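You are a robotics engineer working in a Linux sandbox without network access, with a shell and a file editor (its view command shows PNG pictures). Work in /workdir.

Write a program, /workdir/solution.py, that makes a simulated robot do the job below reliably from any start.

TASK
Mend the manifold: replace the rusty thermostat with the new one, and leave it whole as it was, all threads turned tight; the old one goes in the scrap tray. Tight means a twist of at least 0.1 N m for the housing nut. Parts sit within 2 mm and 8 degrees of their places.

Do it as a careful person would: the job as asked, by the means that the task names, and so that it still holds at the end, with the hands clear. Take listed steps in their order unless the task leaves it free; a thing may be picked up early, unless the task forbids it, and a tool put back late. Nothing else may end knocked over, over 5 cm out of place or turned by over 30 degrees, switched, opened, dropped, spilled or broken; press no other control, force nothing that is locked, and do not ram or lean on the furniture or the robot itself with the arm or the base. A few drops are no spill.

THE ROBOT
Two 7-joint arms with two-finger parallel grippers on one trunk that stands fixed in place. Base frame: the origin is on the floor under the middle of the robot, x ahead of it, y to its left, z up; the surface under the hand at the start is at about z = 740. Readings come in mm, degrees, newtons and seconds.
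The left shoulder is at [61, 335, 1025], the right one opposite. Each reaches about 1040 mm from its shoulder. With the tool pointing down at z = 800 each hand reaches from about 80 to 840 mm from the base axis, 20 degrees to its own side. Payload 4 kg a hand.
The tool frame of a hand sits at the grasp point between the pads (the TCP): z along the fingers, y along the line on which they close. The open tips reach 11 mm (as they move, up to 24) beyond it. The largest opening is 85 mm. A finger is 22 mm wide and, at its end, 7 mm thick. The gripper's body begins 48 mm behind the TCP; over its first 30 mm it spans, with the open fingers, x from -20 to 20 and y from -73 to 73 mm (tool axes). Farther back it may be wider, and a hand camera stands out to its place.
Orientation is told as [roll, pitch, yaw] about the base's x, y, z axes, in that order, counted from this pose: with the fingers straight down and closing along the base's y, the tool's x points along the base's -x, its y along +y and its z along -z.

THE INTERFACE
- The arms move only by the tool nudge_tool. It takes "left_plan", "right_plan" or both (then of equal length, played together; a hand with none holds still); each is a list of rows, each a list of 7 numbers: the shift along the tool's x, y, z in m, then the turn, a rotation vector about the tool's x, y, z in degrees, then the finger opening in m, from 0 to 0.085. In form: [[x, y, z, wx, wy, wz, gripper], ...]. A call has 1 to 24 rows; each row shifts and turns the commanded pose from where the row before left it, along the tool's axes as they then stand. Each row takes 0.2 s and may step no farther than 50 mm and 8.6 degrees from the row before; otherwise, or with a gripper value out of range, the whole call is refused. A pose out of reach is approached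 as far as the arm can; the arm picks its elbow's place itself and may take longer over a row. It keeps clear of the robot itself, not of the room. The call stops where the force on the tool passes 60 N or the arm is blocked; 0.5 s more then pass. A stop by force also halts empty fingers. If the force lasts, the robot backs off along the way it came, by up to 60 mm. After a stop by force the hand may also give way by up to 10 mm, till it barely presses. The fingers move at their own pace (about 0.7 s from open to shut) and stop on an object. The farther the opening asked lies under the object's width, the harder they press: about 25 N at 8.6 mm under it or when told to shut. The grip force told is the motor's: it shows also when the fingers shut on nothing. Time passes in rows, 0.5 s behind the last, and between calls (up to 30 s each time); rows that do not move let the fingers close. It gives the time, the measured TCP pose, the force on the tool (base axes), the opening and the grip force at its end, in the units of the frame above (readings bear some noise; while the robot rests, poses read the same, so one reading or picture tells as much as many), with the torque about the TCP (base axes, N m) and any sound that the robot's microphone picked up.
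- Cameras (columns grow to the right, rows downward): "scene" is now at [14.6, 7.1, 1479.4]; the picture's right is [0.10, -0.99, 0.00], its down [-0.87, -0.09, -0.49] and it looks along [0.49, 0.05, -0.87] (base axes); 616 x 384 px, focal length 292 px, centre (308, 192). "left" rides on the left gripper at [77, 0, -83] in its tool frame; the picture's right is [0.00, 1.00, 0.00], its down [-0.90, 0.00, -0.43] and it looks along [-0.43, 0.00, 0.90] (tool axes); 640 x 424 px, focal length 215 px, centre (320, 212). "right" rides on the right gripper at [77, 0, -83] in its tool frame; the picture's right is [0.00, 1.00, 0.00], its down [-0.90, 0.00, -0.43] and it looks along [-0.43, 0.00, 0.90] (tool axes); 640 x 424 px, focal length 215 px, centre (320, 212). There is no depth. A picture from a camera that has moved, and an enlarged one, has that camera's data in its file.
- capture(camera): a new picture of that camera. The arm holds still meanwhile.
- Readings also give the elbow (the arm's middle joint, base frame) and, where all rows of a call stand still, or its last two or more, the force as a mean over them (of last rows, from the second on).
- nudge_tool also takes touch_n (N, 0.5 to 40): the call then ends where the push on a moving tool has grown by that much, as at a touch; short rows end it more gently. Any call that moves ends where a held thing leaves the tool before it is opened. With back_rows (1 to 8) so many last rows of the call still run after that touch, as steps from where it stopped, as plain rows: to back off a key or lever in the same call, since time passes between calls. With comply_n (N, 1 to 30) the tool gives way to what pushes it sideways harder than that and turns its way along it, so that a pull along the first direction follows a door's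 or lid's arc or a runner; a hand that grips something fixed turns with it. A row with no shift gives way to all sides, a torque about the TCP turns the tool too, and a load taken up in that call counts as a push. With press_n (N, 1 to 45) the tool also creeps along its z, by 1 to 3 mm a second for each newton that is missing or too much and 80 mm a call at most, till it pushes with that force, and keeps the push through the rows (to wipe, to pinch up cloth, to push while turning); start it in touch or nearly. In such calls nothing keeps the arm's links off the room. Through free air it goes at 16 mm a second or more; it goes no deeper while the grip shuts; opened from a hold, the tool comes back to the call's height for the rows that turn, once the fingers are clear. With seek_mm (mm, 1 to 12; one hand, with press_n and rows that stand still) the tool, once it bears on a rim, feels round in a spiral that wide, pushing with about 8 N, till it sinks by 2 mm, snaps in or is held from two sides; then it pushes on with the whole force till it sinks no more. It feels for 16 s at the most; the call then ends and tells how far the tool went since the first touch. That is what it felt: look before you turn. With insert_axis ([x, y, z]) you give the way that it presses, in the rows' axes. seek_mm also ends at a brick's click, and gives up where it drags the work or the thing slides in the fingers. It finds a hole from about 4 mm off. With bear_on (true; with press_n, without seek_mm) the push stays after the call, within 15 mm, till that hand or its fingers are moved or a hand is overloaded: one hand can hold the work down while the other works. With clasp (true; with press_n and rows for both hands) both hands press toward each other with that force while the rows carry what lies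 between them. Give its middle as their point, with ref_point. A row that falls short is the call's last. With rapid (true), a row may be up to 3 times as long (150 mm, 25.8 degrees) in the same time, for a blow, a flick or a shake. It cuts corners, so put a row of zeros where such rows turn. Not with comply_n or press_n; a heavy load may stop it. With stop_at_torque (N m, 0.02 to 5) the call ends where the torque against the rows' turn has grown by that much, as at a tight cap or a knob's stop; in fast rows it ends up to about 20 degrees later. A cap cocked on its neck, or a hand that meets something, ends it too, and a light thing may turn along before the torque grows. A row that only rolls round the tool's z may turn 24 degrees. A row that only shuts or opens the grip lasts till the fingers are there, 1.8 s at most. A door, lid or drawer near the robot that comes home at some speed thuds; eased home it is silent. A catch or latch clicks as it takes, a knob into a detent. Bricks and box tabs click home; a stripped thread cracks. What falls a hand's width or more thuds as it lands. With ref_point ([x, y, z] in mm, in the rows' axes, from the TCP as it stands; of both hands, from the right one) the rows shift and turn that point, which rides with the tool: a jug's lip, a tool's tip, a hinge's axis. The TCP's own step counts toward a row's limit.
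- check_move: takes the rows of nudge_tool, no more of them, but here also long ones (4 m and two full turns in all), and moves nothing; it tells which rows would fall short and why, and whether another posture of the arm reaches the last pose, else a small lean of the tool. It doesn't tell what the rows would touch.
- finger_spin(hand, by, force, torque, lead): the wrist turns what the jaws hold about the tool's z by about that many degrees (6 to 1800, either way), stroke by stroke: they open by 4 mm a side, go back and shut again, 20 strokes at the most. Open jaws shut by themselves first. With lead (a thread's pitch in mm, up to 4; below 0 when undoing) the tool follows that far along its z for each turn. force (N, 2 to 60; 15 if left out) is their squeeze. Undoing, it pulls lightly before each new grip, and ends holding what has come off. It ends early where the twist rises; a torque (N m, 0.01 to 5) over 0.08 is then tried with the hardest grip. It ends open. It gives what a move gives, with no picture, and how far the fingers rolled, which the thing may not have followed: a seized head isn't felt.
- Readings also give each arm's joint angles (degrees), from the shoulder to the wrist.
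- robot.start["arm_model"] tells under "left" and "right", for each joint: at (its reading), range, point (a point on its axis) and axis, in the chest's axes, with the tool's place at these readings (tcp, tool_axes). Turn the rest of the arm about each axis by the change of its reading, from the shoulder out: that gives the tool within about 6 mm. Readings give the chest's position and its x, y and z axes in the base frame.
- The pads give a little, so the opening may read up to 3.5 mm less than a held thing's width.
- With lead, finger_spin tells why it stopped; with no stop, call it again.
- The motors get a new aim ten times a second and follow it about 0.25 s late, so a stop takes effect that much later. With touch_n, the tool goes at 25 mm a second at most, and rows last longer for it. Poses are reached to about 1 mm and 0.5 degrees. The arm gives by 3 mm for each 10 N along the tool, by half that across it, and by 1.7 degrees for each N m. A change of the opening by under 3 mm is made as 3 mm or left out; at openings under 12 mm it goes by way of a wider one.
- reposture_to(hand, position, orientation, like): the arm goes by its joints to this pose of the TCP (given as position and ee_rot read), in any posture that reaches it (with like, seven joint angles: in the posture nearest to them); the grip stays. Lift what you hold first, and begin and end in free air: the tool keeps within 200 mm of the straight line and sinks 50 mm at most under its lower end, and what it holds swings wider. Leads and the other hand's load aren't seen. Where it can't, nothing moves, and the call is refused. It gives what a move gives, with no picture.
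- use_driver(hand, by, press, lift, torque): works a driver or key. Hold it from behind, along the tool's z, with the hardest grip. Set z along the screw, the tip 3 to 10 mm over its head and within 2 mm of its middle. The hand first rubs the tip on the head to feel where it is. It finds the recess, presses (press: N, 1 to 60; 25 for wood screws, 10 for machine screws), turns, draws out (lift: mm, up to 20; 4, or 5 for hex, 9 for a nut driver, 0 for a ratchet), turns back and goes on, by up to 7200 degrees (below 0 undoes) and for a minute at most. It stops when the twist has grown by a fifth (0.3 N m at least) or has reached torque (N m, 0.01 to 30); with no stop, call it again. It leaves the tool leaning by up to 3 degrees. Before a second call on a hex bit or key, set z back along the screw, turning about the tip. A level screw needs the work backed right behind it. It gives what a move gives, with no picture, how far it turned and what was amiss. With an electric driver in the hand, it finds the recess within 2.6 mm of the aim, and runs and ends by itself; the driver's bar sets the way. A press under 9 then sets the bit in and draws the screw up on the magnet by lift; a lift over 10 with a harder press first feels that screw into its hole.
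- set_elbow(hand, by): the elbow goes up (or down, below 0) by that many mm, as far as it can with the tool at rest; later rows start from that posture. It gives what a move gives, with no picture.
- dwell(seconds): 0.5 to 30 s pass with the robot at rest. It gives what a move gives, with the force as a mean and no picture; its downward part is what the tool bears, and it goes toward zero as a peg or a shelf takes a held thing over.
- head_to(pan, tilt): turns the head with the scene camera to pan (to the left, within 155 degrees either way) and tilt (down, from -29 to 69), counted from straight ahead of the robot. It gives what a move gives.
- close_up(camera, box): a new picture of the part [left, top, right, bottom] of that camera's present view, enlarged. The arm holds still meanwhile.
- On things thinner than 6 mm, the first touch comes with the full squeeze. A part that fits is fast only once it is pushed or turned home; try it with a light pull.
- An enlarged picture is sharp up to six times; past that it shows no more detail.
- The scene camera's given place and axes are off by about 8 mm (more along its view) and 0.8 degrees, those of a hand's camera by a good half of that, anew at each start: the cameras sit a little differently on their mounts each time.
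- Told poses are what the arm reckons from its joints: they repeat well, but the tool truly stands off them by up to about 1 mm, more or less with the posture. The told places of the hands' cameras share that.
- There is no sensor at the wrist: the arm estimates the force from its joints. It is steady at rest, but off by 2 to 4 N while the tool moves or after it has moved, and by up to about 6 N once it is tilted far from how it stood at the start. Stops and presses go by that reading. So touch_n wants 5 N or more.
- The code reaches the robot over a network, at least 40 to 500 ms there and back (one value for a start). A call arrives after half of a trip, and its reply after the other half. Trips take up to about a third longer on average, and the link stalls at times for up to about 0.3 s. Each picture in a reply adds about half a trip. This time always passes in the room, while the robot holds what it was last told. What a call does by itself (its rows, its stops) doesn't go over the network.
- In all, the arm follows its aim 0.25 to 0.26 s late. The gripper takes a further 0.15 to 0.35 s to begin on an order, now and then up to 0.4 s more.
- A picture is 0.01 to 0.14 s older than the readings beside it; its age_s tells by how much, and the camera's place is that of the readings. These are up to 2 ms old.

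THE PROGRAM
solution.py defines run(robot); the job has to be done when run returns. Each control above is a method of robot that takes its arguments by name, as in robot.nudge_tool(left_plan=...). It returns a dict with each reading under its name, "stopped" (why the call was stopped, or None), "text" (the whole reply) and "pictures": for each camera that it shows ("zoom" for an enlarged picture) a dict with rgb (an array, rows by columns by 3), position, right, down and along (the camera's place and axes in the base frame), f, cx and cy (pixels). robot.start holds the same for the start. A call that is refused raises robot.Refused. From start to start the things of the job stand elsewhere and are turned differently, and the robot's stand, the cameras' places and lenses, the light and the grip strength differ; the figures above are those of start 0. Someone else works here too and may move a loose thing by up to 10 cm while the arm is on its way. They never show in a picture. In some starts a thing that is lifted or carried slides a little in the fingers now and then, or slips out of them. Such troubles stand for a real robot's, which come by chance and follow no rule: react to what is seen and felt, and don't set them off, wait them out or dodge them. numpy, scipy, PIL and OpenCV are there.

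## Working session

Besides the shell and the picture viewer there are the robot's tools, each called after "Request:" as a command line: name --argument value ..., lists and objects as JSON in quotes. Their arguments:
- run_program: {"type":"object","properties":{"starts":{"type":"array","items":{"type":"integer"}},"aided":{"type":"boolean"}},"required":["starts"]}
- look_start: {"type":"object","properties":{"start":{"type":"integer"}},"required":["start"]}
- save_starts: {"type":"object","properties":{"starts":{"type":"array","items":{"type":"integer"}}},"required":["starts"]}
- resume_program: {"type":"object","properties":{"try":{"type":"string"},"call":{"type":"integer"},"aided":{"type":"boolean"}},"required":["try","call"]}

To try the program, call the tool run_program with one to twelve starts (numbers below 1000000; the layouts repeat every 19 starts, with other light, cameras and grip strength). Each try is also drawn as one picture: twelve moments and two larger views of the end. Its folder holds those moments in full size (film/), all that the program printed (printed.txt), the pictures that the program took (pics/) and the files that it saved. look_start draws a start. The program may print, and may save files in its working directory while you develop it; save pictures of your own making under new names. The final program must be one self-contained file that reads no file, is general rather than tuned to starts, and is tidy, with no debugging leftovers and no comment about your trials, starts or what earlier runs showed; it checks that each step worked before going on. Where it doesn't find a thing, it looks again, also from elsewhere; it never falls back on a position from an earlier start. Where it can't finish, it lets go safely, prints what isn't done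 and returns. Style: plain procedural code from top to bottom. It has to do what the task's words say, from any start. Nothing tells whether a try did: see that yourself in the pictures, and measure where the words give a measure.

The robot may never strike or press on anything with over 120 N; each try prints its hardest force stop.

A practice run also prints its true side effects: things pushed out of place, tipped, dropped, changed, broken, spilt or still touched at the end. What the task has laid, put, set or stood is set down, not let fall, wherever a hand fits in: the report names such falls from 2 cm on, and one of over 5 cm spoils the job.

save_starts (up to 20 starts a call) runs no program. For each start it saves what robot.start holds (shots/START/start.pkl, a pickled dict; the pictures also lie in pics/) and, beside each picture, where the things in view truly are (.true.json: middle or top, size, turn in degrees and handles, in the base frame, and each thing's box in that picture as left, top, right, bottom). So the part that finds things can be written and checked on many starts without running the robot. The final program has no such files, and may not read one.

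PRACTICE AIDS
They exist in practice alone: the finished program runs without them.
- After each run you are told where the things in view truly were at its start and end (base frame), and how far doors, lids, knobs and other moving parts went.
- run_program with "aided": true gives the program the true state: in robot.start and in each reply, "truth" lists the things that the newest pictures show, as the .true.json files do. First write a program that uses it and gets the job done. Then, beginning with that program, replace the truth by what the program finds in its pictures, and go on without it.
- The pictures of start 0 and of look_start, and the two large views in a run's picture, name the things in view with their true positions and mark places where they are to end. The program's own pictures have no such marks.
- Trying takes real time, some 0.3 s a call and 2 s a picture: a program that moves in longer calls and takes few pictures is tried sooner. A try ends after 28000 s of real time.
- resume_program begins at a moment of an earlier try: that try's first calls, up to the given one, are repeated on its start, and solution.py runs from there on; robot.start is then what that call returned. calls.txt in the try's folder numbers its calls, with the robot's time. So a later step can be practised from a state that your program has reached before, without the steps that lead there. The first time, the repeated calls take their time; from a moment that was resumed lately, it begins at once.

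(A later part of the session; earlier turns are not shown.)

```bash
cd /workdir && ls && wc -l src/*.py && cat mk.sh && cat src/a_vision.py
```

```text
cal.py
dv.py
e1.py
e2.py
exp.py
exp_dis.py
lay.py
lib0.py
log.txt
meas.py
mk.sh
mont.py
pics
pk.py
runs
shots
solution.py
src
src_v1
src_v2
start0
t1.py
t10.py
t11.py
t2.py
t3.py
t4.py
t40.py
t41.py
t42.py
t43.py
t5.py
t6.py
t7.py
t8.py
t9.py
tmp
tr.py
  393 src/a_vision.py
  229 src/b_motion.py
  663 src/c_job.py
   25 src/d_dev.py
 1310 total
#!/bin/bash
cd /workdir && cat src/a_vision.py src/b_motion.py src/c_job.py src/d_dev.py $1 > solution.py && python3 -c "import solution"
"""Replace the rusty thermostat of the water manifold with the new one.

Lengths are in mm and angles in degrees. A pose is a pair (place, rotation matrix) in the base frame.
"""
import math

import cv2
import numpy as np
from scipy.optimize import least_squares
from scipy.spatial.transform import Rotation

UP = np.array([0.0, 0.0, 1.0])
TABLE = 740.0
RANDOM = np.random.default_rng(0)


# ---------------------------------------------------------------- geometry

def unit(v):
    v = np.asarray(v, float)
    return v / (np.linalg.norm(v, axis=-1, keepdims=True) + 1e-12)


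def turn(vector):
    """Rotation matrix (or matrices) of rotation vectors."""
    return Rotation.from_rotvec(np.array(vector, float), degrees=True).as_matrix()


def turn_vector(rotation):
    return Rotation.from_matrix(rotation).as_rotvec(degrees=True)


def spin(angle):
    return turn(np.multiply.outer(angle, UP))


def bearing(v):
    return math.degrees(math.atan2(v[1], v[0]))


def wrap(angle, period=360.0):
    return (angle + period / 2) % period - period / 2


def tilt_of(axis):
    return math.degrees(math.acos(np.clip(axis[2], -1, 1)))


def leaning(axis):
    """The smallest rotation that takes the vertical onto this axis."""
    return turn(unit(np.cross(UP, axis) + [1e-9, 0, 0]) * tilt_of(axis))


def heading(rotation):
    """The way in which a lying part's top points; for one on its head, a way in which it can tip."""
    return bearing(rotation[:, 2 if tilt_of(rotation[:, 2]) < 165 else 1])


def apart(a, b):
    return math.hypot(a[0] - b[0], a[1] - b[1])


def at_height(place, z):
    return np.array([place[0], place[1], z])


def compose(a, b):
    return a[0] + a[1] @ b[0], a[1] @ b[1]


def inverse(pose):
    return -pose[0] @ pose[1], pose[1].T


def upright(rotation):
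    return leaning(rotation[:, 2]).T @ rotation


def twins(rotation, symmetry):
    """The rotations in which a part that repeats after so many degrees looks the same."""
    return rotation @ spin(np.arange(0.0, 360, symmetry))


def twin_nearest(pose, rotation, symmetry):
    return pose[0], max(twins(pose[1], symmetry), key=lambda twin: twin[:, 0] @ rotation[:, 0])


# ---------------------------------------------------------------- the parts

def ring(radius, z, x=0.0):
    """Points and tangents of a circular edge."""
    a = np.linspace(0, 2 * np.pi, int(16 + 1.6 * radius), endpoint=False)
    return np.c_[x + radius * np.cos(a), radius * np.sin(a), z + 0 * a, -np.sin(a), np.cos(a), 0 * a]


def outline(corners):
    """Points and tangents of straight edges."""
    rows = []
    for a, b in zip(np.array(corners[:-1], float), np.array(corners[1:], float)):
        n = math.ceil(np.linalg.norm(b - a) / 2)
        rows += [[*(a + (b - a) * (i + 0.5) / n), *unit(b - a)] for i in range(n)]
    return np.array(rows)


def shape(round_edges, other_edges, solids):
    """Edges round the part's z axis, its other edges, and the cylinders (radius, from z, to z, at x) that hide what lies behind them."""
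    return {"round": np.vstack(round_edges), "edges": np.vstack(round_edges + other_edges), "solids": np.array(solids, float)}


STUDS = (-47.0, 47.0)
BRIDGE = [(-20.5, 7.6), (-14.8, 20.3), (-12, 23.2), (-8, 24.7), (8, 24.7), (12, 23.2), (14.8, 20.3), (20.5, 7.6)]
HEXAGON = [(7.5 * math.cos(k * math.pi / 3), 7.5 * math.sin(k * math.pi / 3)) for k in range(7)]

THERMOSTAT_SHAPE = shape(
    [ring(27, 0), ring(27, 2.5), ring(17, 2.5), ring(15, 6), ring(13, -21), ring(13, -23), ring(7, -23), ring(6, -28)],
    [outline([(x, y, z) for x, z in BRIDGE]) for y in (-1, 1)],
    [(27, 0, 2.5, 0), (15, 2.5, 6, 0), (12, -14, -7, 0), (13, -23, -21, 0), (7, -27, -23, 0)])
HOUSING_SHAPE = shape(
    [ring(13, 66), ring(16.5, 66), ring(16.4, 34), ring(28.5, 22), ring(35, 0)],
    [ring(12.5, 10, x) for x in STUDS] + [ring(5.6, 10, x) for x in STUDS],
    [(16.4, 34, 66, 0), (17.5, 63, 64, 0), (22, 22, 28, 0), (28.5, 10, 22, 0), (35, 0, 10, 0)]
    + [(r, 0, 10, x * share) for x in STUDS for r, share in ((12.5, 1), (20, 0.6))])
SEAT_SHAPE = shape(
    [ring(36, 0), ring(28.6, 0)],
    [ring(12.5, 0, x) for x in STUDS] + [ring(3, 19.2, x) for x in STUDS],
    [(4, 0, 18, x) for x in STUDS])
STUD_SHAPE = shape(
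    [ring(3, 19.2), ring(5.6, 10), ring(12.5, 10)],
    [ring(4, 18.2)],
    [(4, 10, 18.2, 0)])
NUT_SHAPE = shape(
    [ring(4.3, 11), ring(4.3, 0), ring(8.5, 0), ring(8.5, 2)],
    [outline([(x, y, 11) for x, y in HEXAGON])] + [outline([(x, y, 2), (x, y, 11)]) for x, y in HEXAGON[:6]],
    [(6.7, 0, 11, 0), (8.5, 0, 2, 0)])


# ---------------------------------------------------------------- pictures

def view_of(picture, error=np.zeros(6)):
    """A picture with its camera's pose, corrected by the error of its mount (shift and turn in its own axes)."""
    u, _, vt = np.linalg.svd(np.stack([picture["right"], picture["down"], picture["along"]], 1))
    axes = u @ vt
    return {"rgb": np.asarray(picture["rgb"], np.uint8), "f": picture["f"],
            "centre": np.array([picture["cx"], picture["cy"]]) - 0.5,
            "at": picture["position"] + axes @ error[:3], "axes": axes @ turn(error[3:])}


def project(view, points):
    d = (points - view["at"]) @ view["axes"]
    return d[..., :2] / np.maximum(d[..., 2:], 1.0) * view["f"] + view["centre"]


# ---------------------------------------------------------------- finding things by their colour

CELL = 3.0
GRID = np.stack(np.meshgrid(np.arange(150, 810, CELL), np.arange(-630, 630, CELL), indexing="ij"), -1)


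def colours(view, z):
    """Redness, blueness and lightness of the grid's cells at height z, against the table's wood, and which are in sight."""
    points = np.dstack([GRID, np.full(GRID.shape[:2], z)])
    pixels = project(view, points).astype("f4")
    rows, columns = view["rgb"].shape[:2]
    seen = ((pixels > 1) & (pixels < [columns - 2, rows - 2])).all(2) & ((points - view["at"]) @ view["axes"][:, 2] > 1)
    seen &= pixels[..., 1] < view.get("fingers", rows)
    r, g, b = np.log(cv2.remap(view["rgb"], pixels, None, cv2.INTER_LINEAR) + 8.0).transpose(2, 0, 1)
    tones = np.stack([r - g, b - g, g])
    warm = seen & (r - b > 0.15) & (r - g < 0.45)
    tones -= np.median(tones[:, warm], axis=1)[:, None, None] if warm.any() else 0
    bleached_wood = (r > math.log(256)) & (g - b > 0.05) & (g - b < 0.45)
    return tones * ~bleached_wood, seen


def is_wood(red, blue, light):
    return (np.abs(red) < 0.12) & (np.abs(blue) < 0.16) & (light > -0.65)


def is_dark_green(red, blue, light):
    return (red < -0.06) & (blue > 0.05) & (light < -0.3)


def is_red(red, blue, light):
    return (red > 0.45) & (blue > -0.05)


def is_steel(red, blue, light):
    return ((blue > 0.13) | (light < -0.5)) & (red < 0.1) & (blue > -0.05)


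def is_white(red, blue, light):
    return (blue > 0.13) & (light > -0.2)


def is_brass(red, blue, light):
    return (blue < -0.22) & (red < 0.25)


def is_brown(red, blue, light):
    return (red > 0.12) & (red < 0.5) & (light < -0.4)


def looks_rusty(view, place):
    """Whether a close view shows rust round this place."""
    u, v = project(view, place).astype(int)
    n = int(12 * view["f"] / np.linalg.norm(view["at"] - place))
    patch = np.log(view["rgb"][max(v - n, 0):max(v + n, 0), max(u - n, 0):max(u + n, 0)] + 8.0)
    return patch.size > 0 and np.median(patch[..., 0] - patch[..., 1]) > 0.22


def brass_near(view, place, but):
    """The brass patch of a close view that is nearest to a place, leaving out the convex things with these corners.

    Gives a point on the line of sight to it and the view without its other edges, or None.
    """
    r, g, b = np.log(cv2.GaussianBlur(view["rgb"], (0, 0), 1.5) + 8.0).transpose(2, 0, 1)
    mask = cv2.dilate(((g - b > 0.5) & (g - b > 1.8 * (r - g))).astype("u1"), np.ones((9, 9), "u1"))
    for corners in but:
        cv2.fillConvexPoly(mask, cv2.convexHull(project(view, corners).astype("i4")), 0)
    count, labels, sizes, middles = cv2.connectedComponentsWithStats(mask)
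    distance = np.linalg.norm(place - view["at"])
    large = [k for k in range(1, count) if sizes[k, cv2.CC_STAT_AREA] * (distance / view["f"]) ** 2 > 70]
    if not large:
        return None
    k = min(large, key=lambda k: np.linalg.norm(middles[k] - project(view, place)))
    sight = unit(view["axes"] @ [*(middles[k] - view["centre"]), view["f"]])
    return view["at"] + sight * distance, dict(view, mask=labels == k)


def share_of(views, colour, z):
    """For each cell, the share of the views that show it in this colour."""
    hits = count = 0
    for view in views:
        tones, seen = colours(view, z)
        hits, count = hits + (colour(*tones) & seen), count + seen
    return (hits / np.maximum(count, 1)).astype("f4")


def mean_within(image, radius):
    n = int(radius / CELL)
    disc = (np.hypot(*np.ogrid[-n:n + 1, -n:n + 1]) <= radius / CELL).astype("f4")
    return cv2.filter2D(image, -1, disc / disc.sum(), borderType=cv2.BORDER_CONSTANT)


def distance_to(mask):
    return cv2.distanceTransform(np.pad(~mask, 1).astype("u1"), cv2.DIST_L2, 5)[1:-1, 1:-1] * CELL


def read_off(image, places):
    """The values of an image of the grid at these places (rows by columns by x, y)."""
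    cells = ((places - GRID[0, 0]) / CELL).astype("f4")
    return cv2.remap(image.astype("f4"), cells[..., 1], cells[..., 0], cv2.INTER_NEAREST)


def patches(views, colour, z, radius, most=4, grounds=(is_wood,)):
    """Middles of the patches of this colour and about this radius that lie on such ground, the likeliest first."""
    share = share_of(views, colour, z)
    inside = mean_within(share, radius)
    ground = sum(share_of(views, each, z) for each in grounds)
    inner, outer = radius + 20, radius + 55
    around = (mean_within(ground, outer) * outer ** 2 - mean_within(ground, inner) * inner ** 2) / (outer ** 2 - inner ** 2)
    score = inside * around ** 3
    found = []
    while len(found) < most and score.max() > 0.005:
        middle = GRID.reshape(-1, 2)[score.argmax()]
        score[np.linalg.norm(GRID - middle, axis=2) < 2 * radius + 10] = 0
        for _ in range(3):
            weight = (share * (np.linalg.norm(GRID - middle, axis=2) < 1.6 * radius))[..., None]
            middle = (GRID * weight).sum((0, 1)) / weight.sum()
        found.append(at_height(middle, z))
    return found


# ---------------------------------------------------------------- finding poses by edges

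BINS = 12
EVERY_WAY = np.array([[math.sqrt(1 - z * z) * math.cos(2.4 * k), math.sqrt(1 - z * z) * math.sin(2.4 * k), z]
                      for k, z in enumerate(np.linspace(1, -1, 220))])


def edge_distances(view):
    """For each direction, every pixel's distance to the nearest edge that runs that way."""
    if "edges" not in view:
        image = cv2.GaussianBlur(np.sqrt(view["rgb"].astype("f4") + 6), (0, 0), 1.3)
        gx, gy = cv2.Sobel(image, cv2.CV_32F, 1, 0), cv2.Sobel(image, cv2.CV_32F, 0, 1)
        gain = 100 / max(0.12, float(np.median(np.hypot(gx, gy).max(2))))
        edge = cv2.Canny(*[(g * gain).clip(-2e4, 2e4).astype("i2") for g in (gx, gy)], 220, 400, L2gradient=True) > 0
        edge &= view.get("mask", True)
        across = np.arctan2(2 * (gx * gy).sum(2), (gx * gx - gy * gy).sum(2)) / 2
        way = (across / np.pi + 0.5) * BINS
        maps = np.stack([cv2.distanceTransform((~edge | (np.abs(wrap(way - k, BINS)) > 1.3)).astype("u1"), cv2.DIST_L2, 5)
                         for k in range(BINS)]).clip(0, 1e3)
        maps[:, [0, -1]] = maps[:, :, [0, -1]] = 1e3
        view["edges"] = maps
    return view["edges"]


def seen_edges(model, eye):
    """The model's edge points that are not hidden from an eye at this place in its frame."""
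    radius, bottom, top, middle = model["solids"].T
    x, y, z = model["edges"].T[:3, :, None]
    dx, dy, dz = unit(eye - model["edges"][:, :3]).T[..., None]
    ends = (bottom + 0.05 - z) / (dz + 1e-9), (top - 0.05 - z) / (dz + 1e-9)
    enter, leave = np.maximum(np.minimum(*ends), 0), np.maximum(*ends)
    nearest = np.clip(((middle - x) * dx - y * dy) / (dx * dx + dy * dy + 1e-9), enter, leave)
    return model["edges"][~((enter < leave) & (np.hypot(x - middle + nearest * dx, y + nearest * dy) < radius - 0.05)).any(1)]


def match(model, views, places, rotations, blur):
    """How well the model's edges lie on the pictures' edges (0 to 1), for each of many similar poses."""
    total = 0
    for view in views:
        maps = edge_distances(view)
        edges = seen_edges(model, (view["at"] - places.mean(0)) @ rotations[0]).astype("f4")
        to_camera = (rotations.transpose(0, 2, 1) @ view["axes"]).astype("f4")
        point = edges[:, :3] @ to_camera + ((places - view["at"]) @ view["axes"]).astype("f4")[:, None]
        along = edges[:, 3:] @ to_camera
        depth = np.maximum(point[..., 2], 1)
        x, y = point[..., 0] / depth, point[..., 1] / depth
        way = np.arctan2(along[..., 1] - y * along[..., 2], along[..., 0] - x * along[..., 2])
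        k = np.rint(way * (BINS / np.pi)).astype(int) % BINS
        u = np.rint(x * view["f"] + view["centre"][0]).astype(int).clip(0, maps.shape[2] - 1)
        v = np.rint(y * view["f"] + view["centre"][1]).astype(int).clip(0, maps.shape[1] - 1)
        off = maps[k, v, u] / np.maximum(blur * view["f"] / depth, 1.2)
        total = total + (1 / (1 + off * off)).mean(1)
    return total / len(views)


def best_first(fits):
    return sorted(fits, key=lambda fit: -fit[0])


def refine(model, views, pose, shift, twist, line=np.zeros(3), rounds=14):
    """Shrinking random search round a pose, with this spread along and about the model's axes and along a line.

    Gives (score, pose).
    """
    place, rotation = pose
    spread = np.r_[np.ones(3) * shift, np.ones(3) * twist, 1]
    for size in np.geomspace(1, 0.06 / spread[:3].max(), rounds):
        step = RANDOM.normal(size=(160, 7)) * spread * size * (RANDOM.random((160, 7)) < 0.6)
        step[0] = 0
        shifts = step[:, :3] @ rotation.T + step[:, 6:] * line
        score = match(model, views, place + shifts, rotation @ turn(step[:, 3:6]), max(0.25, 0.6 * spread[:3].max() * size))
        best = np.argsort(-score)[:4]
        place, rotation = place + shifts[best].mean(0), rotation @ turn(step[best, 3:6].mean(0))
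    return float(match(model, views, place[None], rotation[None], 0.3)[0]), (place, rotation)


def search(model, views, middles, reach, axes=(UP,), lean=0.0, middle=0.0):
    """The best pose with the model's middle within a level reach of a row of places, and its z axis within about lean of one of these axes."""
    step = 0.6 + np.hypot(*model["round"][:, :2].T).max() / 8
    steps = np.arange(-int(reach / step), int(reach / step) + 1) * step
    places = (np.stack(np.meshgrid(steps, steps, 0), -1) + middles).reshape(-1, 3)
    line = (middles[-1] - middles[0]) / len(middles)
    body = dict(model, edges=model["round"][::2])
    seeds = []
    for axis in axes:
        score = match(body, views, places - axis * middle, leaning(axis)[None], 0.7 * step)
        seeds += [(score[i], (places[i] - axis * middle, leaning(axis))) for i in np.argsort(-score)[:max(2, 24 // len(axes))]]
    shift = np.array([1, 1, len(middles) > 1]) * step / 2
    seeds = [refine(body, views, pose, shift, [lean, lean, 0], line, 8) for _, pose in best_first(seeds)[:40]]
    fits = []
    for _, (place, rotation) in best_first(seeds)[:8]:
        rolls = rotation @ spin(np.arange(0, 180, 3.0))
        score = [match(model, views, place[None], roll[None], 0.3 * step)[0] for roll in rolls]
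        fits.append(refine(model, views, (place, rolls[np.argmax(score)]), shift / 2, [lean / 3, lean / 3, 2], line / 2))
    return best_first(fits)[0]


def along_sight(view, place, heights):
    """The points at these heights on the line of sight to a place."""
    sight = place - view["at"]
    return place + np.outer(heights - place[2], sight / sight[2])


def mount_error(pictures, error, pose):
    """The camera's error and the upright housing's pose that agree best with pictures of it from several sides."""
    for _ in range(2):
        marks = []
        for picture in pictures:
            view = view_of(picture, error)
            _, (place, rotation) = best_first(refine(HOUSING_SHAPE, [view], pose, shift, 1.0) for shift in (0.5, 2, 4, 6))[0]
            points = seen_edges(HOUSING_SHAPE, (view["at"] - place) @ rotation)[::4, :3]
            marks.append((picture, points, project(view, place + points @ rotation.T)))

        def misfit(x):
            place, rotation = at_height(x[6:8], pose[0][2]), spin(x[8])
            return np.concatenate([(project(view_of(picture, x[:6]), place + points @ rotation.T) - pixels).ravel()
                                   for picture, points, pixels in marks] + [x[:3] / 4, x[3:6] * 2])

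        x = least_squares(misfit, np.r_[error, pose[0][:2], bearing(pose[1][:, 0])], loss="soft_l1").x
        error, pose = x[:6], (at_height(x[6:8], pose[0][2]), spin(x[8]))
    return error, pose
```

```bash
cd /workdir && cat src/b_motion.py && cat src/d_dev.py && cat e2.py
```

```text
# ---------------------------------------------------------------- moving the arms

FINGERS_DOWN = np.diag([-1.0, 1.0, -1.0])
SIDE = {"left": 1, "right": -1}
CLEAR = TABLE + 185  # a hand and its load pass over everything on the table at this height
ELBOW_UP = [-18, 0, 0, 100, 0, 80, 0]
STATE = {}


class Trouble(Exception):
    """A step has not worked."""


def call(control, **arguments):
    try:
        reply = getattr(STATE["robot"], control)(**arguments)
    except STATE["robot"].Refused as refusal:
        raise Trouble(f"{control} was refused ({refusal})")
    STATE["reading"].update(reply)
    return reply


def tool_pose(hand):
    angles = STATE["reading"][hand + "_ee_rot"]
    rotation = Rotation.from_euler("xyz", angles, degrees=True).as_matrix() @ FINGERS_DOWN
    return np.array(STATE["reading"][hand + "_position"], float), rotation


def width(hand):
    return STATE["reading"][hand + "_width"]


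def downward(place, yaw):
    return np.array(place, float), spin(yaw) @ FINGERS_DOWN


def yaw_of(tool):
    return bearing(tool[1][:, 1]) - 90


def raised(pose, by):
    return pose[0] + UP * by, pose[1]


def rows_between(start, end, opening, step):
    """Rows of a straight move, rounded as the robot rounds them, and the pose that they lead to."""
    (place, rotation), twist = start, turn_vector(start[1].T @ end[1])
    length = np.linalg.norm(end[0] - place)
    count = max(1, math.ceil(np.linalg.norm(twist) / 22))
    only_roll = math.hypot(*twist[:2]) < 0.15 and length < 1.2 * count
    if not only_roll:
        count = max(1, math.ceil(np.linalg.norm(twist) / 8), math.ceil(length / step))
    rows = []
    for share in np.arange(1, count + 1) / count:
        shift = np.round((start[0] + (end[0] - start[0]) * share - place) @ rotation, 1)
        swing = np.round(turn_vector(rotation.T @ start[1] @ turn(twist * share)), 1) * (UP if only_roll else 1)
        rows.append([*(shift / 1000).tolist(), *swing.tolist(), opening / 1000])
        place, rotation = place + rotation @ shift, rotation @ turn(swing)
    return rows, (place, rotation)


def move(hand, *stops, step=40.0, touch=None):
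    """Go through the stops, each a pose or an opening of the jaws. Tells whether a touch ended the move."""
    start = aim = STATE["aim"][hand]
    rows = []
    for stop in stops:
        if np.isscalar(stop):
            STATE["jaws"][hand] = stop
            rows.append([0, 0, 0, 0, 0, 0, stop / 1000])
        else:
            more, aim = rows_between(aim, stop, STATE["jaws"][hand], step)
            rows += more
    for first in range(0, len(rows), 24):
        reply = call("nudge_tool", **{hand + "_plan": rows[first:first + 24]}, **({"touch_n": touch} if touch else {}))
        short = any("out of reach" in key for key in reply)
        if reply["stopped"] or short:
            break
    touched = "changed by as much as was asked" in (reply["stopped"] or "")
    if touched:
        way = unit(aim[0] - start[0])
        aim = start[0] + way * ((tool_pose(hand)[0] - start[0]) @ way), aim[1]
    elif reply["stopped"] or short:
        aim = tool_pose(hand)
    STATE["aim"][hand] = aim
    if reply.get("heard") or short or (reply["stopped"] and not touched): log(hand, "NOTE", reply.get("heard"), reply["stopped"], [v for k, v in reply.items() if "out of reach" in k])  #DEV
    load = STATE["load"][hand]
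    if load and width(hand) < load["width"] - 4:
        STATE["dropped"].add(load["part"]["name"])
        forget_load(hand)
        raise Trouble(f"the {load['part']['name']} slipped out of the fingers")
    if short or (reply["stopped"] and not touched):
        STATE["cramped"] = short
        raise Trouble(f"the {hand} arm did not get there ({reply['stopped'] or 'out of reach'})")
    return touched


def load_pose(hand):
    return compose(tool_pose(hand), STATE["load"][hand]["pose"])


def forget_load(hand):
    """Note where the hand's load has left it."""
    load = STATE["load"][hand]
    if load:
        part, place = load["part"], middle_of(load["part"], load_pose(hand))
        STATE["near"][part["name"]] = place if place[2] < TABLE + 110 else at_height(place, TABLE + part["size"])
    STATE["load"][hand] = None


def shoulder(hand):
    return np.array(STATE["robot"].start["arm_model"][hand]["point"][1])[:2]


def wrist_for(hand, tool):
    """The last joint's likely angle at this pose, and the turn about the vertical that keeps it farthest from its ends."""
    now = STATE["aim"][hand]
    swing = wrap(bearing(tool[0][:2] - shoulder(hand)) - bearing(now[0][:2] - shoulder(hand)))
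    unturned = STATE["reading"][hand + "_joint angles"][6] + SIDE[hand] * swing
    angle = wrap(unturned - SIDE[hand] * (yaw_of(tool) - yaw_of(now)))
    return angle, SIDE[hand] * (unturned - angle)


def by_ease(hand, tools):
    """The order in which these tool poses suit the wrist."""
    return np.argsort([max(abs(angle), 70) + 0.1 * abs(by) for angle, by in (wrist_for(hand, tool) for tool in tools)])


def easy_yaw(hand, place):
    """The yaw that puts the wrist in the middle of its range over this place."""
    return SIDE[hand] * wrist_for(hand, downward(place, 0))[0]


def fly(hand, tool, opening=None):
    """Up, over and down to a pose in free air."""
    now = STATE["aim"][hand]
    by = wrist_for(hand, tool)[1]
    if apart(now[0], tool[0]) < 10 and abs(by) < 20:
        stops = [tool]
    else:
        up, over = (at_height(place, max(place[2], CLEAR)) for place in (now[0], tool[0]))
        stops = [(up, now[1])] if up[2] > now[0][2] else []
        stops += [downward(up + (over - up) * share, yaw_of(now) + by * share) for share in (0.5, 1)] + [tool]
    move(hand, *stops, *([] if opening in (None, STATE["jaws"][hand]) else [opening]))
    place, rotation = tool_pose(hand)
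    if np.linalg.norm(place - tool[0]) > 1.2: log(hand, "drift", place - tool[0], turn_vector(rotation @ tool[1].T))  #DEV
    if np.linalg.norm(place - tool[0]) > 2 or np.linalg.norm(turn_vector(rotation.T @ tool[1])) > 1:
        log(hand, "resync", place - tool[0], turn_vector(rotation @ tool[1].T))  #DEV
        STATE["aim"][hand] = place, rotation


def home_of(hand):
    return np.array([380.0, 440 * SIDE[hand], TABLE + 330])


def unwind(hand):
    """Go home by the joints, into a posture with the elbow up and every joint far from its ends."""
    yaw = wrap(bearing(home_of(hand)[:2] - shoulder(hand)) + 180)
    call("reposture_to", hand=hand, position=home_of(hand).tolist(), orientation=[0, 0, yaw], like=ELBOW_UP)
    STATE["aim"][hand] = tool_pose(hand)
    log(hand, "repostured", tool_pose(hand)[0], STATE["reading"]["stopped"])  #DEV


def go_home(hand):
    """Take the hand out of the way, to its own side."""
    fly(hand, downward(home_of(hand), easy_yaw(hand, home_of(hand))))
    if abs(STATE["reading"][hand + "_joint angles"][2]) > 40:
        unwind(hand)


# ---------------------------------------------------------------- looking with the hands

def wide_view(hand):
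    return hand_view(hand, call("capture", camera=hand)["pictures"][hand])


def hand_view(hand, picture):
    view = view_of(picture, STATE["error"][hand])
    return dict(view, fingers=view["centre"][1] + 0.08 * view["f"])


def close_up(hand, place, radius):
    """An enlarged picture round a place, taken once the arm has settled."""
    call("dwell", seconds=0.5)
    (tool, rotation), lens = tool_pose(hand), STATE["lens"][hand]
    view = dict(lens, at=tool + rotation @ lens["at"], axes=rotation @ lens["axes"])
    size = np.array(lens["rgb"].shape[1::-1])
    half = size * min(0.5, radius * view["f"] / max((place - view["at"]) @ view["axes"][:, 2], 1) / size[1])
    middle = np.clip(project(view, place), half, size - half)
    box = [round(float(x)) for x in (*(middle - half), *(middle + half))]
    return call("close_up", camera=hand, box=box)["pictures"]["zoom"]


def look(hand, place, radius):
    return view_of(close_up(hand, place, radius), STATE["error"][hand])


def hover(hand, place, yaw=None, height=CLEAR, back=0.0):
    """Bring the hand over a place, as near as it reaches; with back, the camera rather than the fingers."""
    yaw = easy_yaw(hand, place) if yaw is None else yaw
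    tool, rotation = downward(at_height(place, height), yaw)
    arm = (tool - rotation[:, 0] * back)[:2] - shoulder(hand)
    farthest = 690 - 0.6 * max(height - CLEAR, 0)
    fly(hand, (at_height(shoulder(hand) + unit(arm) * np.clip(np.linalg.norm(arm), 270, farthest), height), rotation))


def off_leaflet():
    """For each cell of the grid, the distance to the upright leaflet, which no hand may come near."""
    return distance_to(mean_within(share_of(STATE["table"], is_white, TABLE), 20) > 0.8)


def likely_places(hand, colour, z, radius, near, sift=None):
    """Places to look for a thing: where it should be, then patches of its colour seen from there and from elsewhere.

    With sift, which picks from the patches by their shape, they may also lie on the manifold or in the tray.
    """
    if near is not None:
        yield near
    room = off_leaflet()
    grounds = (is_wood, is_dark_green, is_red) if sift else (is_wood,)
    for lookout in ([] if near is None else [near]) + [(x, y * SIDE[hand]) for y in (150, 380, -80) for x in (360, 500)]:
        yaw = easy_yaw(hand, lookout)
        for by in (0, -75, 75):
            hover(hand, lookout, yaw + by, TABLE + 320)
            places = [place for place in patches([wide_view(hand)], colour, z, radius, 4, grounds) if apart(place, shoulder(hand)) < 760]
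            places = sift(places) if sift else places
            log(hand, "lookout", lookout, by, places)  #DEV
            yield from (place for place in places if read_off(room, place[None, None, :2]) > 20)


np.set_printoptions(precision=2, suppress=True, linewidth=250)
LOG = open("log.txt", "w")
def log(hand, *what, fit=None, part=None):
    r = STATE["reading"]; extra = ""
    if fit:
        p, R = fit[1]
        extra = "score %.2f at %s tilt %.1f yaw %.1f" % (fit[0], p, tilt_of(R[:, 2]), bearing(R[:, 0]))
        kind = part and ("nut" if "nut" in part["name"] else part["name"])
        name = part and {"nut": "housing nut", "housing": "thermostat housing", "new thermostat": "thermostat"}.get(kind, kind)
        ts = [t for t in r.get("truth", []) if t["name"] == name and "centre" in t]
        if ts:
            c = p + R[:, 2] * {"nut": 5.5, "housing": 33}.get(kind, -4)
            t = min(ts, key=lambda t: np.linalg.norm(t["centre"] - c))
            extra += " | off %s tilt %s dyaw %.0f" % (c - t["centre"], t["tilt"], wrap(bearing(R[:, 0]) - t["yaw"] - (30 if kind == "nut" else 0), part["symmetry"]))
    print("%6.1f %s" % (r["clock"], hand[0]), *[np.round(w, 2) if isinstance(w, (float, np.floating)) else w for w in what], extra, "| w", r[hand + "_width"], "g", r[hand + "_grip_force"], "J", [round(j) for j in r[hand + "_joint angles"]], flush=True, file=LOG)


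def rejoin(robot, errors):
    robot.start["pictures"] = {c: robot.capture(camera=c)["pictures"][c] for c in ("scene", "left", "right")}
    robot.start.update({k: v for k, v in robot.dwell(seconds=0.5).items() if k != "pictures"})
    begin(robot)
    for hand, e in errors.items():
        STATE["error"][hand] = np.array(e)


def truths(name):
    return [(t["centre"], t["tilt"]) for t in STATE["reading"].get("truth", []) if t["name"] == name and "centre" in t]


def run(robot):
    begin(robot)
    hand = "right"
    work(hand, calibrate, ())
    x = STUDS[0]; part = NUTS[x]
    seat = find_seat(hand)
    unscrew(hand, seat, part, nut_on_stud(hand, seat, x))
    rng = np.random.default_rng(int(abs(seat[0][0] * 100)))
    def regain(hand):
        if not STATE["load"][hand]:
            if apart(STATE["near"][part["name"]], stud_at(x)) < 20:
                seat = find_seat(hand); nut = nut_on_stud(hand, seat, x)
                if nut is not None:
                    unscrew(hand, seat, part, nut); return True
            pose = locate(hand, part)
            print("  found", np.round((middle_of(part, pose) - STATE["seat"][0]) @ STATE["seat"][1] + UP * 72), "tilt", round(tilt_of(pose[1][:, 2])))
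            fetch(hand, part, pose)
        return True
    for k in range(7):
        r = [90, 45, 30, 20, 60, 12, 6][k]; a = rng.uniform(-100, 100) + 180
        z = [925, 925, 925, 925, 925, 880, 880][k]
        off = STATE["seat"][1] @ (spin(a)[:, 0] * r)
        yaw = stroke_middle(hand, STATE["seat"], stud_at(x))
        try:
            fly(hand, downward(at_height(stud_at(x) + off, z), yaw))
            log(hand, "DROP", k, r, a, z)
            print("drop", k, np.round(spin(a)[:, 0] * r), z)
            forget_load(hand); move(hand, 20)
        except Trouble as t:
            pass
        back_off(hand)
        t0 = STATE["reading"]["clock"]
        ok = work(hand, regain, ())
        print("  regained" if ok else "  LOST", round(STATE["reading"]["clock"] - t0), "s")
        if not ok: break
    work(hand, withdraw, ())


_likely = likely_places
def likely_places(*a, **k):
    t0 = STATE["reading"]["clock"]
    for p in _likely(*a, **k):
        if STATE["reading"]["clock"] - t0 > 150: raise SystemExit("search too long")
        yield p
    raise SystemExit("search exhausted")
```

```bash
cd /workdir && sed -n 1,340p src/c_job.py
```

```text
# ---------------------------------------------------------------- finding the things

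SEAT_Z = TABLE + 72
LUG = 10.0  # a tight nut's height over the seat
THREAD = 7.5  # how far it rises before it comes off
PITCH = 1.25

# size: radius of its patch of colour; frame: radius of a close-up; fit: least score of a true fit; middle and grip:
# heights of its middle and of the TCP over its origin; across: the tool's yaw on it; widths: what the jaws may read on it.
# flank tells how it is taken when it lies: at z along its axis, with the tips so far over the ground and beyond the
# TCP; and how far it is turned in one go, for which share of that the hand leans as it takes it.
NUT = {"shape": NUT_SHAPE, "colour": is_brass, "size": 8, "frame": 22, "fit": 0.58, "middle": 5.5, "grip": 28.0,
       "across": 0, "symmetry": 60, "opening": 24, "widths": (11.5, 15.3),
       "flank": {"lying": 98, "z": 14, "over": 2.5, "beyond": 24.2, "turn": 60, "share": 0, "opening": 26, "widths": (11.5, 18)}}
NUTS = {STUDS[0]: dict(NUT, name="first nut", stud=STUDS[0]), STUDS[1]: dict(NUT, name="second nut", stud=STUDS[1])}
HOUSING = {"name": "housing", "shape": HOUSING_SHAPE, "colour": is_steel, "size": 35, "frame": 62, "fit": 0.45, "middle": 30, "grip": 61.0,
           "across": 90, "symmetry": 180, "opening": 55, "widths": (30, 36),
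           "flank": {"lying": 106, "z": 52, "over": 6, "beyond": 23.5, "turn": 60, "share": 0, "opening": 50, "widths": (30, 37)}}
NEW = {"name": "new thermostat", "shape": THERMOSTAT_SHAPE, "colour": is_steel, "size": 22, "frame": 40, "fit": 0.45, "middle": 0, "grip": 32.5,
       "across": 0, "symmetry": 180, "opening": 28, "widths": (9, 14),
       "flank": {"lying": 59, "z": 1.2, "over": 10, "beyond": 20.3, "turn": 80, "share": 0.35, "opening": 68, "widths": (50, 56)}}
RUSTY = dict(NEW, name="rusty thermostat", colour=is_brown)
PARTS = [*NUTS.values(), HOUSING, NEW, RUSTY]


def middle_of(part, pose):
    return pose[0] + pose[1][:, 2] * part["middle"]


def resting_height(part, rotation):
    return -(part["shape"]["round"][:, :3] @ rotation[2]).min()


def steady(part, views, fit):
    """A fit that is nearly upright is made again as an upright one."""
    if tilt_of(fit[1][1][:, 2]) > 3:
        return fit
    return refine(part["shape"], views, (fit[1][0], upright(fit[1][1])), 0.5, [0, 0, 1])


def stud_at(x):
    return STATE["seat"][0] + STATE["seat"][1][:, 0] * x


def recognise(part, views, middles, reach):
    """The part's best fit near a row of places: (score, pose), with no score if it is the other thermostat."""
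    fits = [search(part["shape"], views, middles, reach, lean=2, middle=part["middle"])]
    if fits[0][0] < part["fit"] + 0.18:
        fits.append(search(part["shape"], views, middles, reach, EVERY_WAY, 5, part["middle"]))
    score, pose = steady(part, views, best_first(fits)[0])
    log(STATE["working"], "recognise", len(views), part["name"], fits[0][0], fit=(score, pose), part=part)  #DEV
    other = part["shape"] is THERMOSTAT_SHAPE and looks_rusty(views[-1], pose[0]) != (part is RUSTY)
    return 0 if other else score, pose


def glimpse(hand, part, place):
    """The part's best fit in a picture of this place, at any height: (score, its middle, the view)."""
    view, reach = look(hand, place, part["frame"] + 20), 8 + part["size"] / 2
    if "stud" in part:
        other_brass = [((35, 55), (38, 73), (-54, -34)), ((-55, -35), (-73, -38), (-54, -34)),
                       (-part["stud"] + np.array([-9, 9]), (-9, 9), (LUG, LUG + 19))]
        corners = [np.reshape(np.meshgrid(*box), (3, 8)).T @ STATE["seat"][1].T + STATE["seat"][0] for box in other_brass]
        patch = brass_near(view, place, corners)
        if patch is None:
            return 0, place, view
        (place, view), reach = patch, 5
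    score, pose = recognise(part, [view], along_sight(view, place, np.linspace(TABLE + 5, SEAT_Z + 45, 20)), reach)
    return score, middle_of(part, pose), view


def locate(hand, part):
    """A loose part's pose, however it lies. It has to look right from two sides."""
    def sift(places):
        return [middle for score, middle, _ in best_first(glimpse(hand, part, place) for place in places) if score > part["fit"]]

    for place in likely_places(hand, part["colour"], TABLE + part["size"], part["size"], STATE["near"].get(part["name"]), sift):
        yaw, first = easy_yaw(hand, place), None
        for by in (0, 70, -70):
            hover(hand, place, yaw + by)
            score, middle, view = glimpse(hand, part, place)
            if first:
                middles = along_sight(first, place, place[2] + np.linspace(-20, 20, 17))
                both, pose = recognise(part, [first, view], middles, 2 + part["size"] / 4)
                if both > part["fit"]:
                    STATE["near"][part["name"]] = middle_of(part, pose)
                    return pose
            if score > part["fit"]:
                first, place = view, middle
            elif by and not first:
                break
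    raise Trouble(f"the {part['name']} is nowhere to be seen")


def find_seat(hand):
    """The pose of the thermostat's seat on the manifold, with or without the housing on it."""
    for place in likely_places(hand, is_dark_green, TABLE + 25, 70, STATE["seat"][0]):
        place = at_height(place, SEAT_Z)
        hover(hand, place, back=60)
        views = [look(hand, place + UP * 15, 85)]
        for reach in (5, 45):
            score, pose = best_first(search(model, views, [place], reach) for model in (SEAT_SHAPE, HOUSING_SHAPE))[0]
            log(hand, "seat", fit=(score, pose))  #DEV
            if score > 0.5:
                STATE["seat"] = twin_nearest(pose, STATE["seat"][1], 180)
                return STATE["seat"]
    raise Trouble("the manifold is nowhere to be seen")


def find_tray(hand):
    for place in likely_places(hand, is_red, TABLE + 10, 55, STATE["near"].get("tray")):
        hover(hand, place, height=CLEAR + 80, back=60)
        for tray in patches([wide_view(hand)], is_red, TABLE + 10, 55, 1):
            log(hand, "tray", tray)  #DEV
            if apart(tray, place) < 30:
                STATE["near"]["tray"] = tray
                return tray
    raise Trouble("the scrap tray is nowhere to be seen")


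def free_spot(hand, near, room, sideways=0.0, but=None):
    """A bare place on the table close to near, with this much room round it and that far to both sides of the arm."""
    wood = share_of(STATE["table"], is_wood, TABLE)
    things = [(STATE["near"][part["name"]], 1.6 * part["size"] + 10) for part in PARTS if part is not but and part["name"] in STATE["near"]]
    clearances = [np.linalg.norm(GRID - place[:2], axis=2) - radius for place, radius in things + STATE["taken"] + [(STATE["seat"][0], 95)]]
    clearance = np.min(clearances + [distance_to(mean_within(wood, 5) < 0.45), off_leaflet() - 60], 0)
    arm = GRID - shoulder(hand)
    least = np.min([read_off(clearance, GRID + way * unit(arm)[..., ::-1] * [-1, 1]) for way in (-sideways, 0, sideways)], 0)
    off_edge = distance_to(mean_within(wood, 80) < 0.1) - 55
    strain = np.abs(np.linalg.norm(arm, axis=2) - 450) - 140
    cost = np.linalg.norm(GRID - near[:2], axis=2) - 2 * np.minimum(least, room + 25) - 2 * np.minimum(off_edge, 120)
    cost += 30 * (np.maximum(room - least, 0) + np.maximum(strain, 0)) + sideways / 15 * np.maximum(-SIDE[hand] * GRID[..., 1], 0)
    log(hand, "spot", GRID.reshape(-1, 2)[cost.argmin()], least.ravel()[cost.argmin()], room, off_edge.ravel()[cost.argmin()])  #DEV
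    return at_height(GRID.reshape(-1, 2)[cost.argmin()], TABLE)


# ---------------------------------------------------------------- picking and placing

# Rounded blocks (x, y, half length, half width, radius, height), mirrored about both axes of the seat or the housing.
MANIFOLD_BLOCKS = [(0, 0, 100, 55, 0, -60), (90, 41, 0, 0, 8, -54), (0, 0, 72, 40, 0, -31), (45, 0, 8, 70, 0, -35),
                   (0, 0, 0, 0, 36, 0), (47, 0, 0, 0, 13, 0), (47, 0, 0, 0, 5, 20)]
HOUSING_BLOCKS = [(0, 0, 0, 0, 35, 10), (0, 0, 28, 0, 22, 10), (47, 0, 0, 0, 13, 10), (0, 0, 0, 0, 29, 28), (0, 0, 0, 0, 18, 66)]


def tips_beyond(opening):
    return 24.2 - 13.2 * (opening / 85) ** 3


def headroom(part, tool, opening):
    """By how much the fingers, body and camera of a hand that reaches for this part stay over the manifold and the housing."""
    half, tips = opening / 2, tips_beyond(opening)
    fingers = [(x, half + y, z) for x in (-11, 0, 11) for y, z in ((0, tips), (7, tips), (14, -5), (22, -15), (30, -25))]
    body = [(x, y, -48) for x in (-20, 0, 20) for y in range(0, 76, 5)] + [(x, y, -65) for x in range(-40, 101, 10) for y in (0, 12, 25)]
    points = np.array(fingers + body)
    points = tool[0] + np.vstack([points, points * [1, -1, 1]]) @ tool[1].T
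    things = [(STATE["seat"], MANIFOLD_BLOCKS)]
    if part is not HOUSING:
        things.append(((STATE["near"].get(HOUSING["name"], STATE["seat"][0] + UP * 30) - UP * 30, STATE["seat"][1]), HOUSING_BLOCKS))
    room = 100.0
    for (origin, axes), blocks in things:
        local = (points - origin) @ axes
        for x, y, length, breadth, radius, height in blocks:
            over = np.linalg.norm(np.maximum(np.abs(np.abs(local[:, :2]) - [x, y]) - [length, breadth], 0), axis=1) < radius + 1.5
            room = min([room, *(local[over, 2] - height)])
    return room


def on_top(part, pose):
    """Tool poses that take a standing part from above."""
    place = pose[0] + pose[1][:, 2] * part["grip"]
    return [(place, twin @ spin(part["across"]) @ FINGERS_DOWN) for twin in twins(pose[1], part["symmetry"])]


def on_flank(part, pose, lean=0.0, yaws=(180,)):
    """Tool poses that take a lying part across its level diameter; at yaw 180 the camera is on the side of the part's top."""
    flank = part["flank"]
    tips = at_height(pose[0] + pose[1][:, 2] * flank["z"], pose[0][2] - resting_height(part, pose[1]) + flank["over"])
    rotations = [spin(heading(pose[1])) @ turn([0, lean, 0]) @ spin(yaw) @ FINGERS_DOWN for yaw in yaws]
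    return [(tips - rotation[:, 2] * flank["beyond"], rotation) for rotation in rotations]


def any_way(part, pose):
    """Tool poses that pinch a nut however it lies, with the middle or an edge of the pads."""
    place = at_height(middle_of(part, pose), pose[0][2] - resting_height(part, pose[1]) + 27.5)
    return [downward(place + spin(yaw)[:, 0] * off, yaw) for yaw in range(0, 360, 15) for off in (0, -6, 6)]


def onto_flange(tool):
    """Stops that shut the jaws on a standing nut as low as can be, with their tips resting on its flange."""
    return [14.5, raised(tool, -2.8), 0]


def hold(hand, part, pose):
    STATE["load"][hand] = {"part": part, "pose": compose(inverse(tool_pose(hand)), pose), "width": width(hand)}
    STATE["dropped"].discard(part["name"])


def let_go(hand, opening, back=35):
    forget_load(hand)
    place, rotation = STATE["aim"][hand]
    move(hand, opening, (place - rotation[:, 2] * back, rotation), step=12)


def grasp(hand, part, pose, tools, opening, widths):
    """Take a part with the easiest of these tool poses that has room, after a last look from close by."""
    rooms = [min(headroom(part, tool, opening), 1) for tool in tools]
    if max(rooms) < -15:
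        raise Trouble(f"there is no room for the hand at the {part['name']}")
    choices = [k for k in by_ease(hand, tools) if rooms[k] > max(rooms) - 1][:3]
    place, rotation = tools[choices[STATE["misses"] % len(choices)]]
    fly(hand, (place - rotation[:, 2] * 45, rotation), opening)
    views = [look(hand, middle_of(part, pose), part["frame"])]
    score, seen = steady(part, views, best_first(refine(part["shape"], views, pose, shift, 2) for shift in (0.5, 1, 2.5))[0])
    log(hand, "last look", max(rooms), fit=(score, seen), part=part)  #DEV
    if score < part["fit"] - 0.1:
        STATE["misses"] += 1
        raise Trouble(f"the {part['name']} is no longer where it was")
    place, rotation = place + seen[0] - pose[0], spin(turn_vector(seen[1] @ pose[1].T)[2]) @ rotation
    move(hand, (place - rotation[:, 2] * 30, rotation))
    blocked = move(hand, (place, rotation), step=5, touch=10)
    if not blocked:
        move(hand, *(onto_flange((place, rotation)) if "stud" in part and tilt_of(seen[1][:, 2]) < 5 else [0]))
    log(hand, "grasp", blocked, tool_pose(hand)[0] - place)  #DEV
    if blocked or not widths[0] < width(hand) < widths[1]:
        STATE["misses"] += 1
        let_go(hand, opening, 45)
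        raise Trouble(f"the jaws missed the {part['name']}")
    STATE["misses"] = 0
    hold(hand, part, seen)
    move(hand, raised(STATE["aim"][hand], 36), step=6)


def check_load(hand):
    """See how the part sits in the fingers now. Gives the view."""
    load = STATE["load"][hand]
    part, expected = load["part"], load_pose(hand)
    view = look(hand, middle_of(part, expected) - UP * 10, part["frame"] + 5)
    sight = unit(expected[0] - view["at"])
    fits = [refine(part["shape"], [view], raised(expected, -sunk), 1.2, 2.5, 3 * sight) for sunk in (0, 0, 2, 4, 6, 9)]
    score, (place, rotation) = steady(part, [view], best_first(fits)[0])
    # One picture tells little of the distance, and a load slides down rather than sideways.
    farther = (place - expected[0])[:2] @ sight[:2] / (sight[:2] @ sight[:2] + 0.01)
    place = place - sight * np.clip(farther / 2, -0.8, 0.8)
    log(hand, "load", (place - expected[0]) @ tool_pose(hand)[1], farther, turn_vector(rotation @ expected[1].T) @ tool_pose(hand)[1], fit=(score, (place, rotation)), part=part)  #DEV
    if score > 0.35:
        load["pose"] = compose(inverse(tool_pose(hand)), (place, rotation))
    return view


def tool_for(hand, pose):
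    """The tool pose that puts the hand's load into this pose."""
    return compose(pose, inverse(STATE["load"][hand]["pose"]))


def bring_over(hand, place, rotations, height):
    """Carry the load over a place, in the easiest of these rotations. Gives its goal and a view of it."""
    goal = place, rotations[by_ease(hand, [tool_for(hand, (place, rotation)) for rotation in rotations])[0]]
    fly(hand, raised(tool_for(hand, goal), height))
    return goal, check_load(hand)


def lower(hand, goal, entry=0.0):
    """Lower the load to its goal till it touches, straight over the last stretch (entry). Tells how far over it it is."""
    tool = tool_for(hand, goal)
    move(hand, raised(tool, entry + 13))
    if not move(hand, raised(tool, entry + 3), step=3, touch=6):
        lag = (STATE["aim"][hand][0] - tool_pose(hand)[0]) * [1, 1, 0]
        move(hand, raised((tool[0] + lag, tool[1]), entry + 1.5))
        move(hand, raised(STATE["aim"][hand], -entry - 8), step=1.5, touch=6)
    log(hand, "lowered", tool_pose(hand)[0] - tool[0])  #DEV
    return tool_pose(hand)[0][2] - tool[0][2]


def lift_off(hand, why):
    move(hand, raised(STATE["aim"][hand], 25), step=6)
    raise Trouble(why)


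def set_down(hand, spot, rotations, opening):
    """Put the load on the table or in the tray and let go."""
    part = STATE["load"][hand]["part"]
    goal, _ = bring_over(hand, spot + UP * resting_height(part, rotations[0]), rotations, 22)
    if lower(hand, goal) > 4:
        STATE["taken"].append((spot, 30))
        lift_off(hand, f"something is in the way of the {part['name']}")
    let_go(hand, opening)


def park(hand):
    """Set the load on a free spot near the manifold; a nut on its own side, so that it never passes over the opening."""
    part, rotation = STATE["load"][hand]["part"], load_pose(hand)[1]
    spot = free_spot(hand, stud_at(2.5 * part.get("stud", 0)), 25 + 1.25 * part["size"], but=part)
    set_down(hand, spot, [upright(rotation) if tilt_of(rotation[:, 2]) < 25 else rotation], max(part["opening"], width(hand) + 10))


def turn_up(hand, part, pose):
    """One step toward standing a lying part up, on a free spot where the hand can lean across its arm, away from the manifold.

    Where the hand has no room, or has to lean to take the part too, it first only lays it ready there.
    """
    flank, tilt, way = part["flank"], tilt_of(pose[1][:, 2]), heading(pose[1])
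    spot = free_spot(hand, pose[0], 55, 90, part)
    arm = bearing(spot[:2] - shoulder(hand))
    across = arm + math.copysign(90, wrap(bearing(STATE["seat"][0] - spot) - arm))
    by = min(tilt, flank["turn"])
    tools = on_flank(part, pose, flank["share"] * by)
    ready = not flank["share"] or (apart(pose[0], spot) < 60 and abs(wrap(way - across)) < 30)
    if not ready or headroom(part, tools[0], flank["opening"]) < 0:
        by = tilt - flank["lying"] if tilt < 100 else 0
        tools = on_flank(part, pose, 0, (0, 180))
    grasp(hand, part, pose, tools, flank["opening"], flank["widths"])
    set_down(hand, spot, [spin(across) @ turn([0, -by, 0]) @ spin(-way) @ pose[1]], flank["opening"])


def fetch(hand, part, pose):
    """Take a loose part by its top, after getting it out of a corner and standing it up if need be."""
    for _ in range(6):
        standing = tilt_of(pose[1][:, 2]) < 25
        pose = twin_nearest(pose, STATE["seat"][1], part["symmetry"])
        tools = on_top(part, pose) if standing else on_flank(part, pose)
        if "stud" in part and max(headroom(part, tool, 26) for tool in tools) < 0:
            grasp(hand, part, pose, any_way(part, pose), 24, (9, 20))
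            park(hand)
        elif standing:
            return grasp(hand, part, pose, tools, part["opening"], part["widths"])
        else:
            turn_up(hand, part, pose)
        pose = locate(hand, part)
    raise Trouble(f"the {part['name']} will not stand up")


# ---------------------------------------------------------------- the nuts

def rise_of(nut):
    return nut[0][2] - SEAT_Z - LUG


def nut_on_stud(hand, seat, x):
    """The pose of the nut on this stud, or None."""
```

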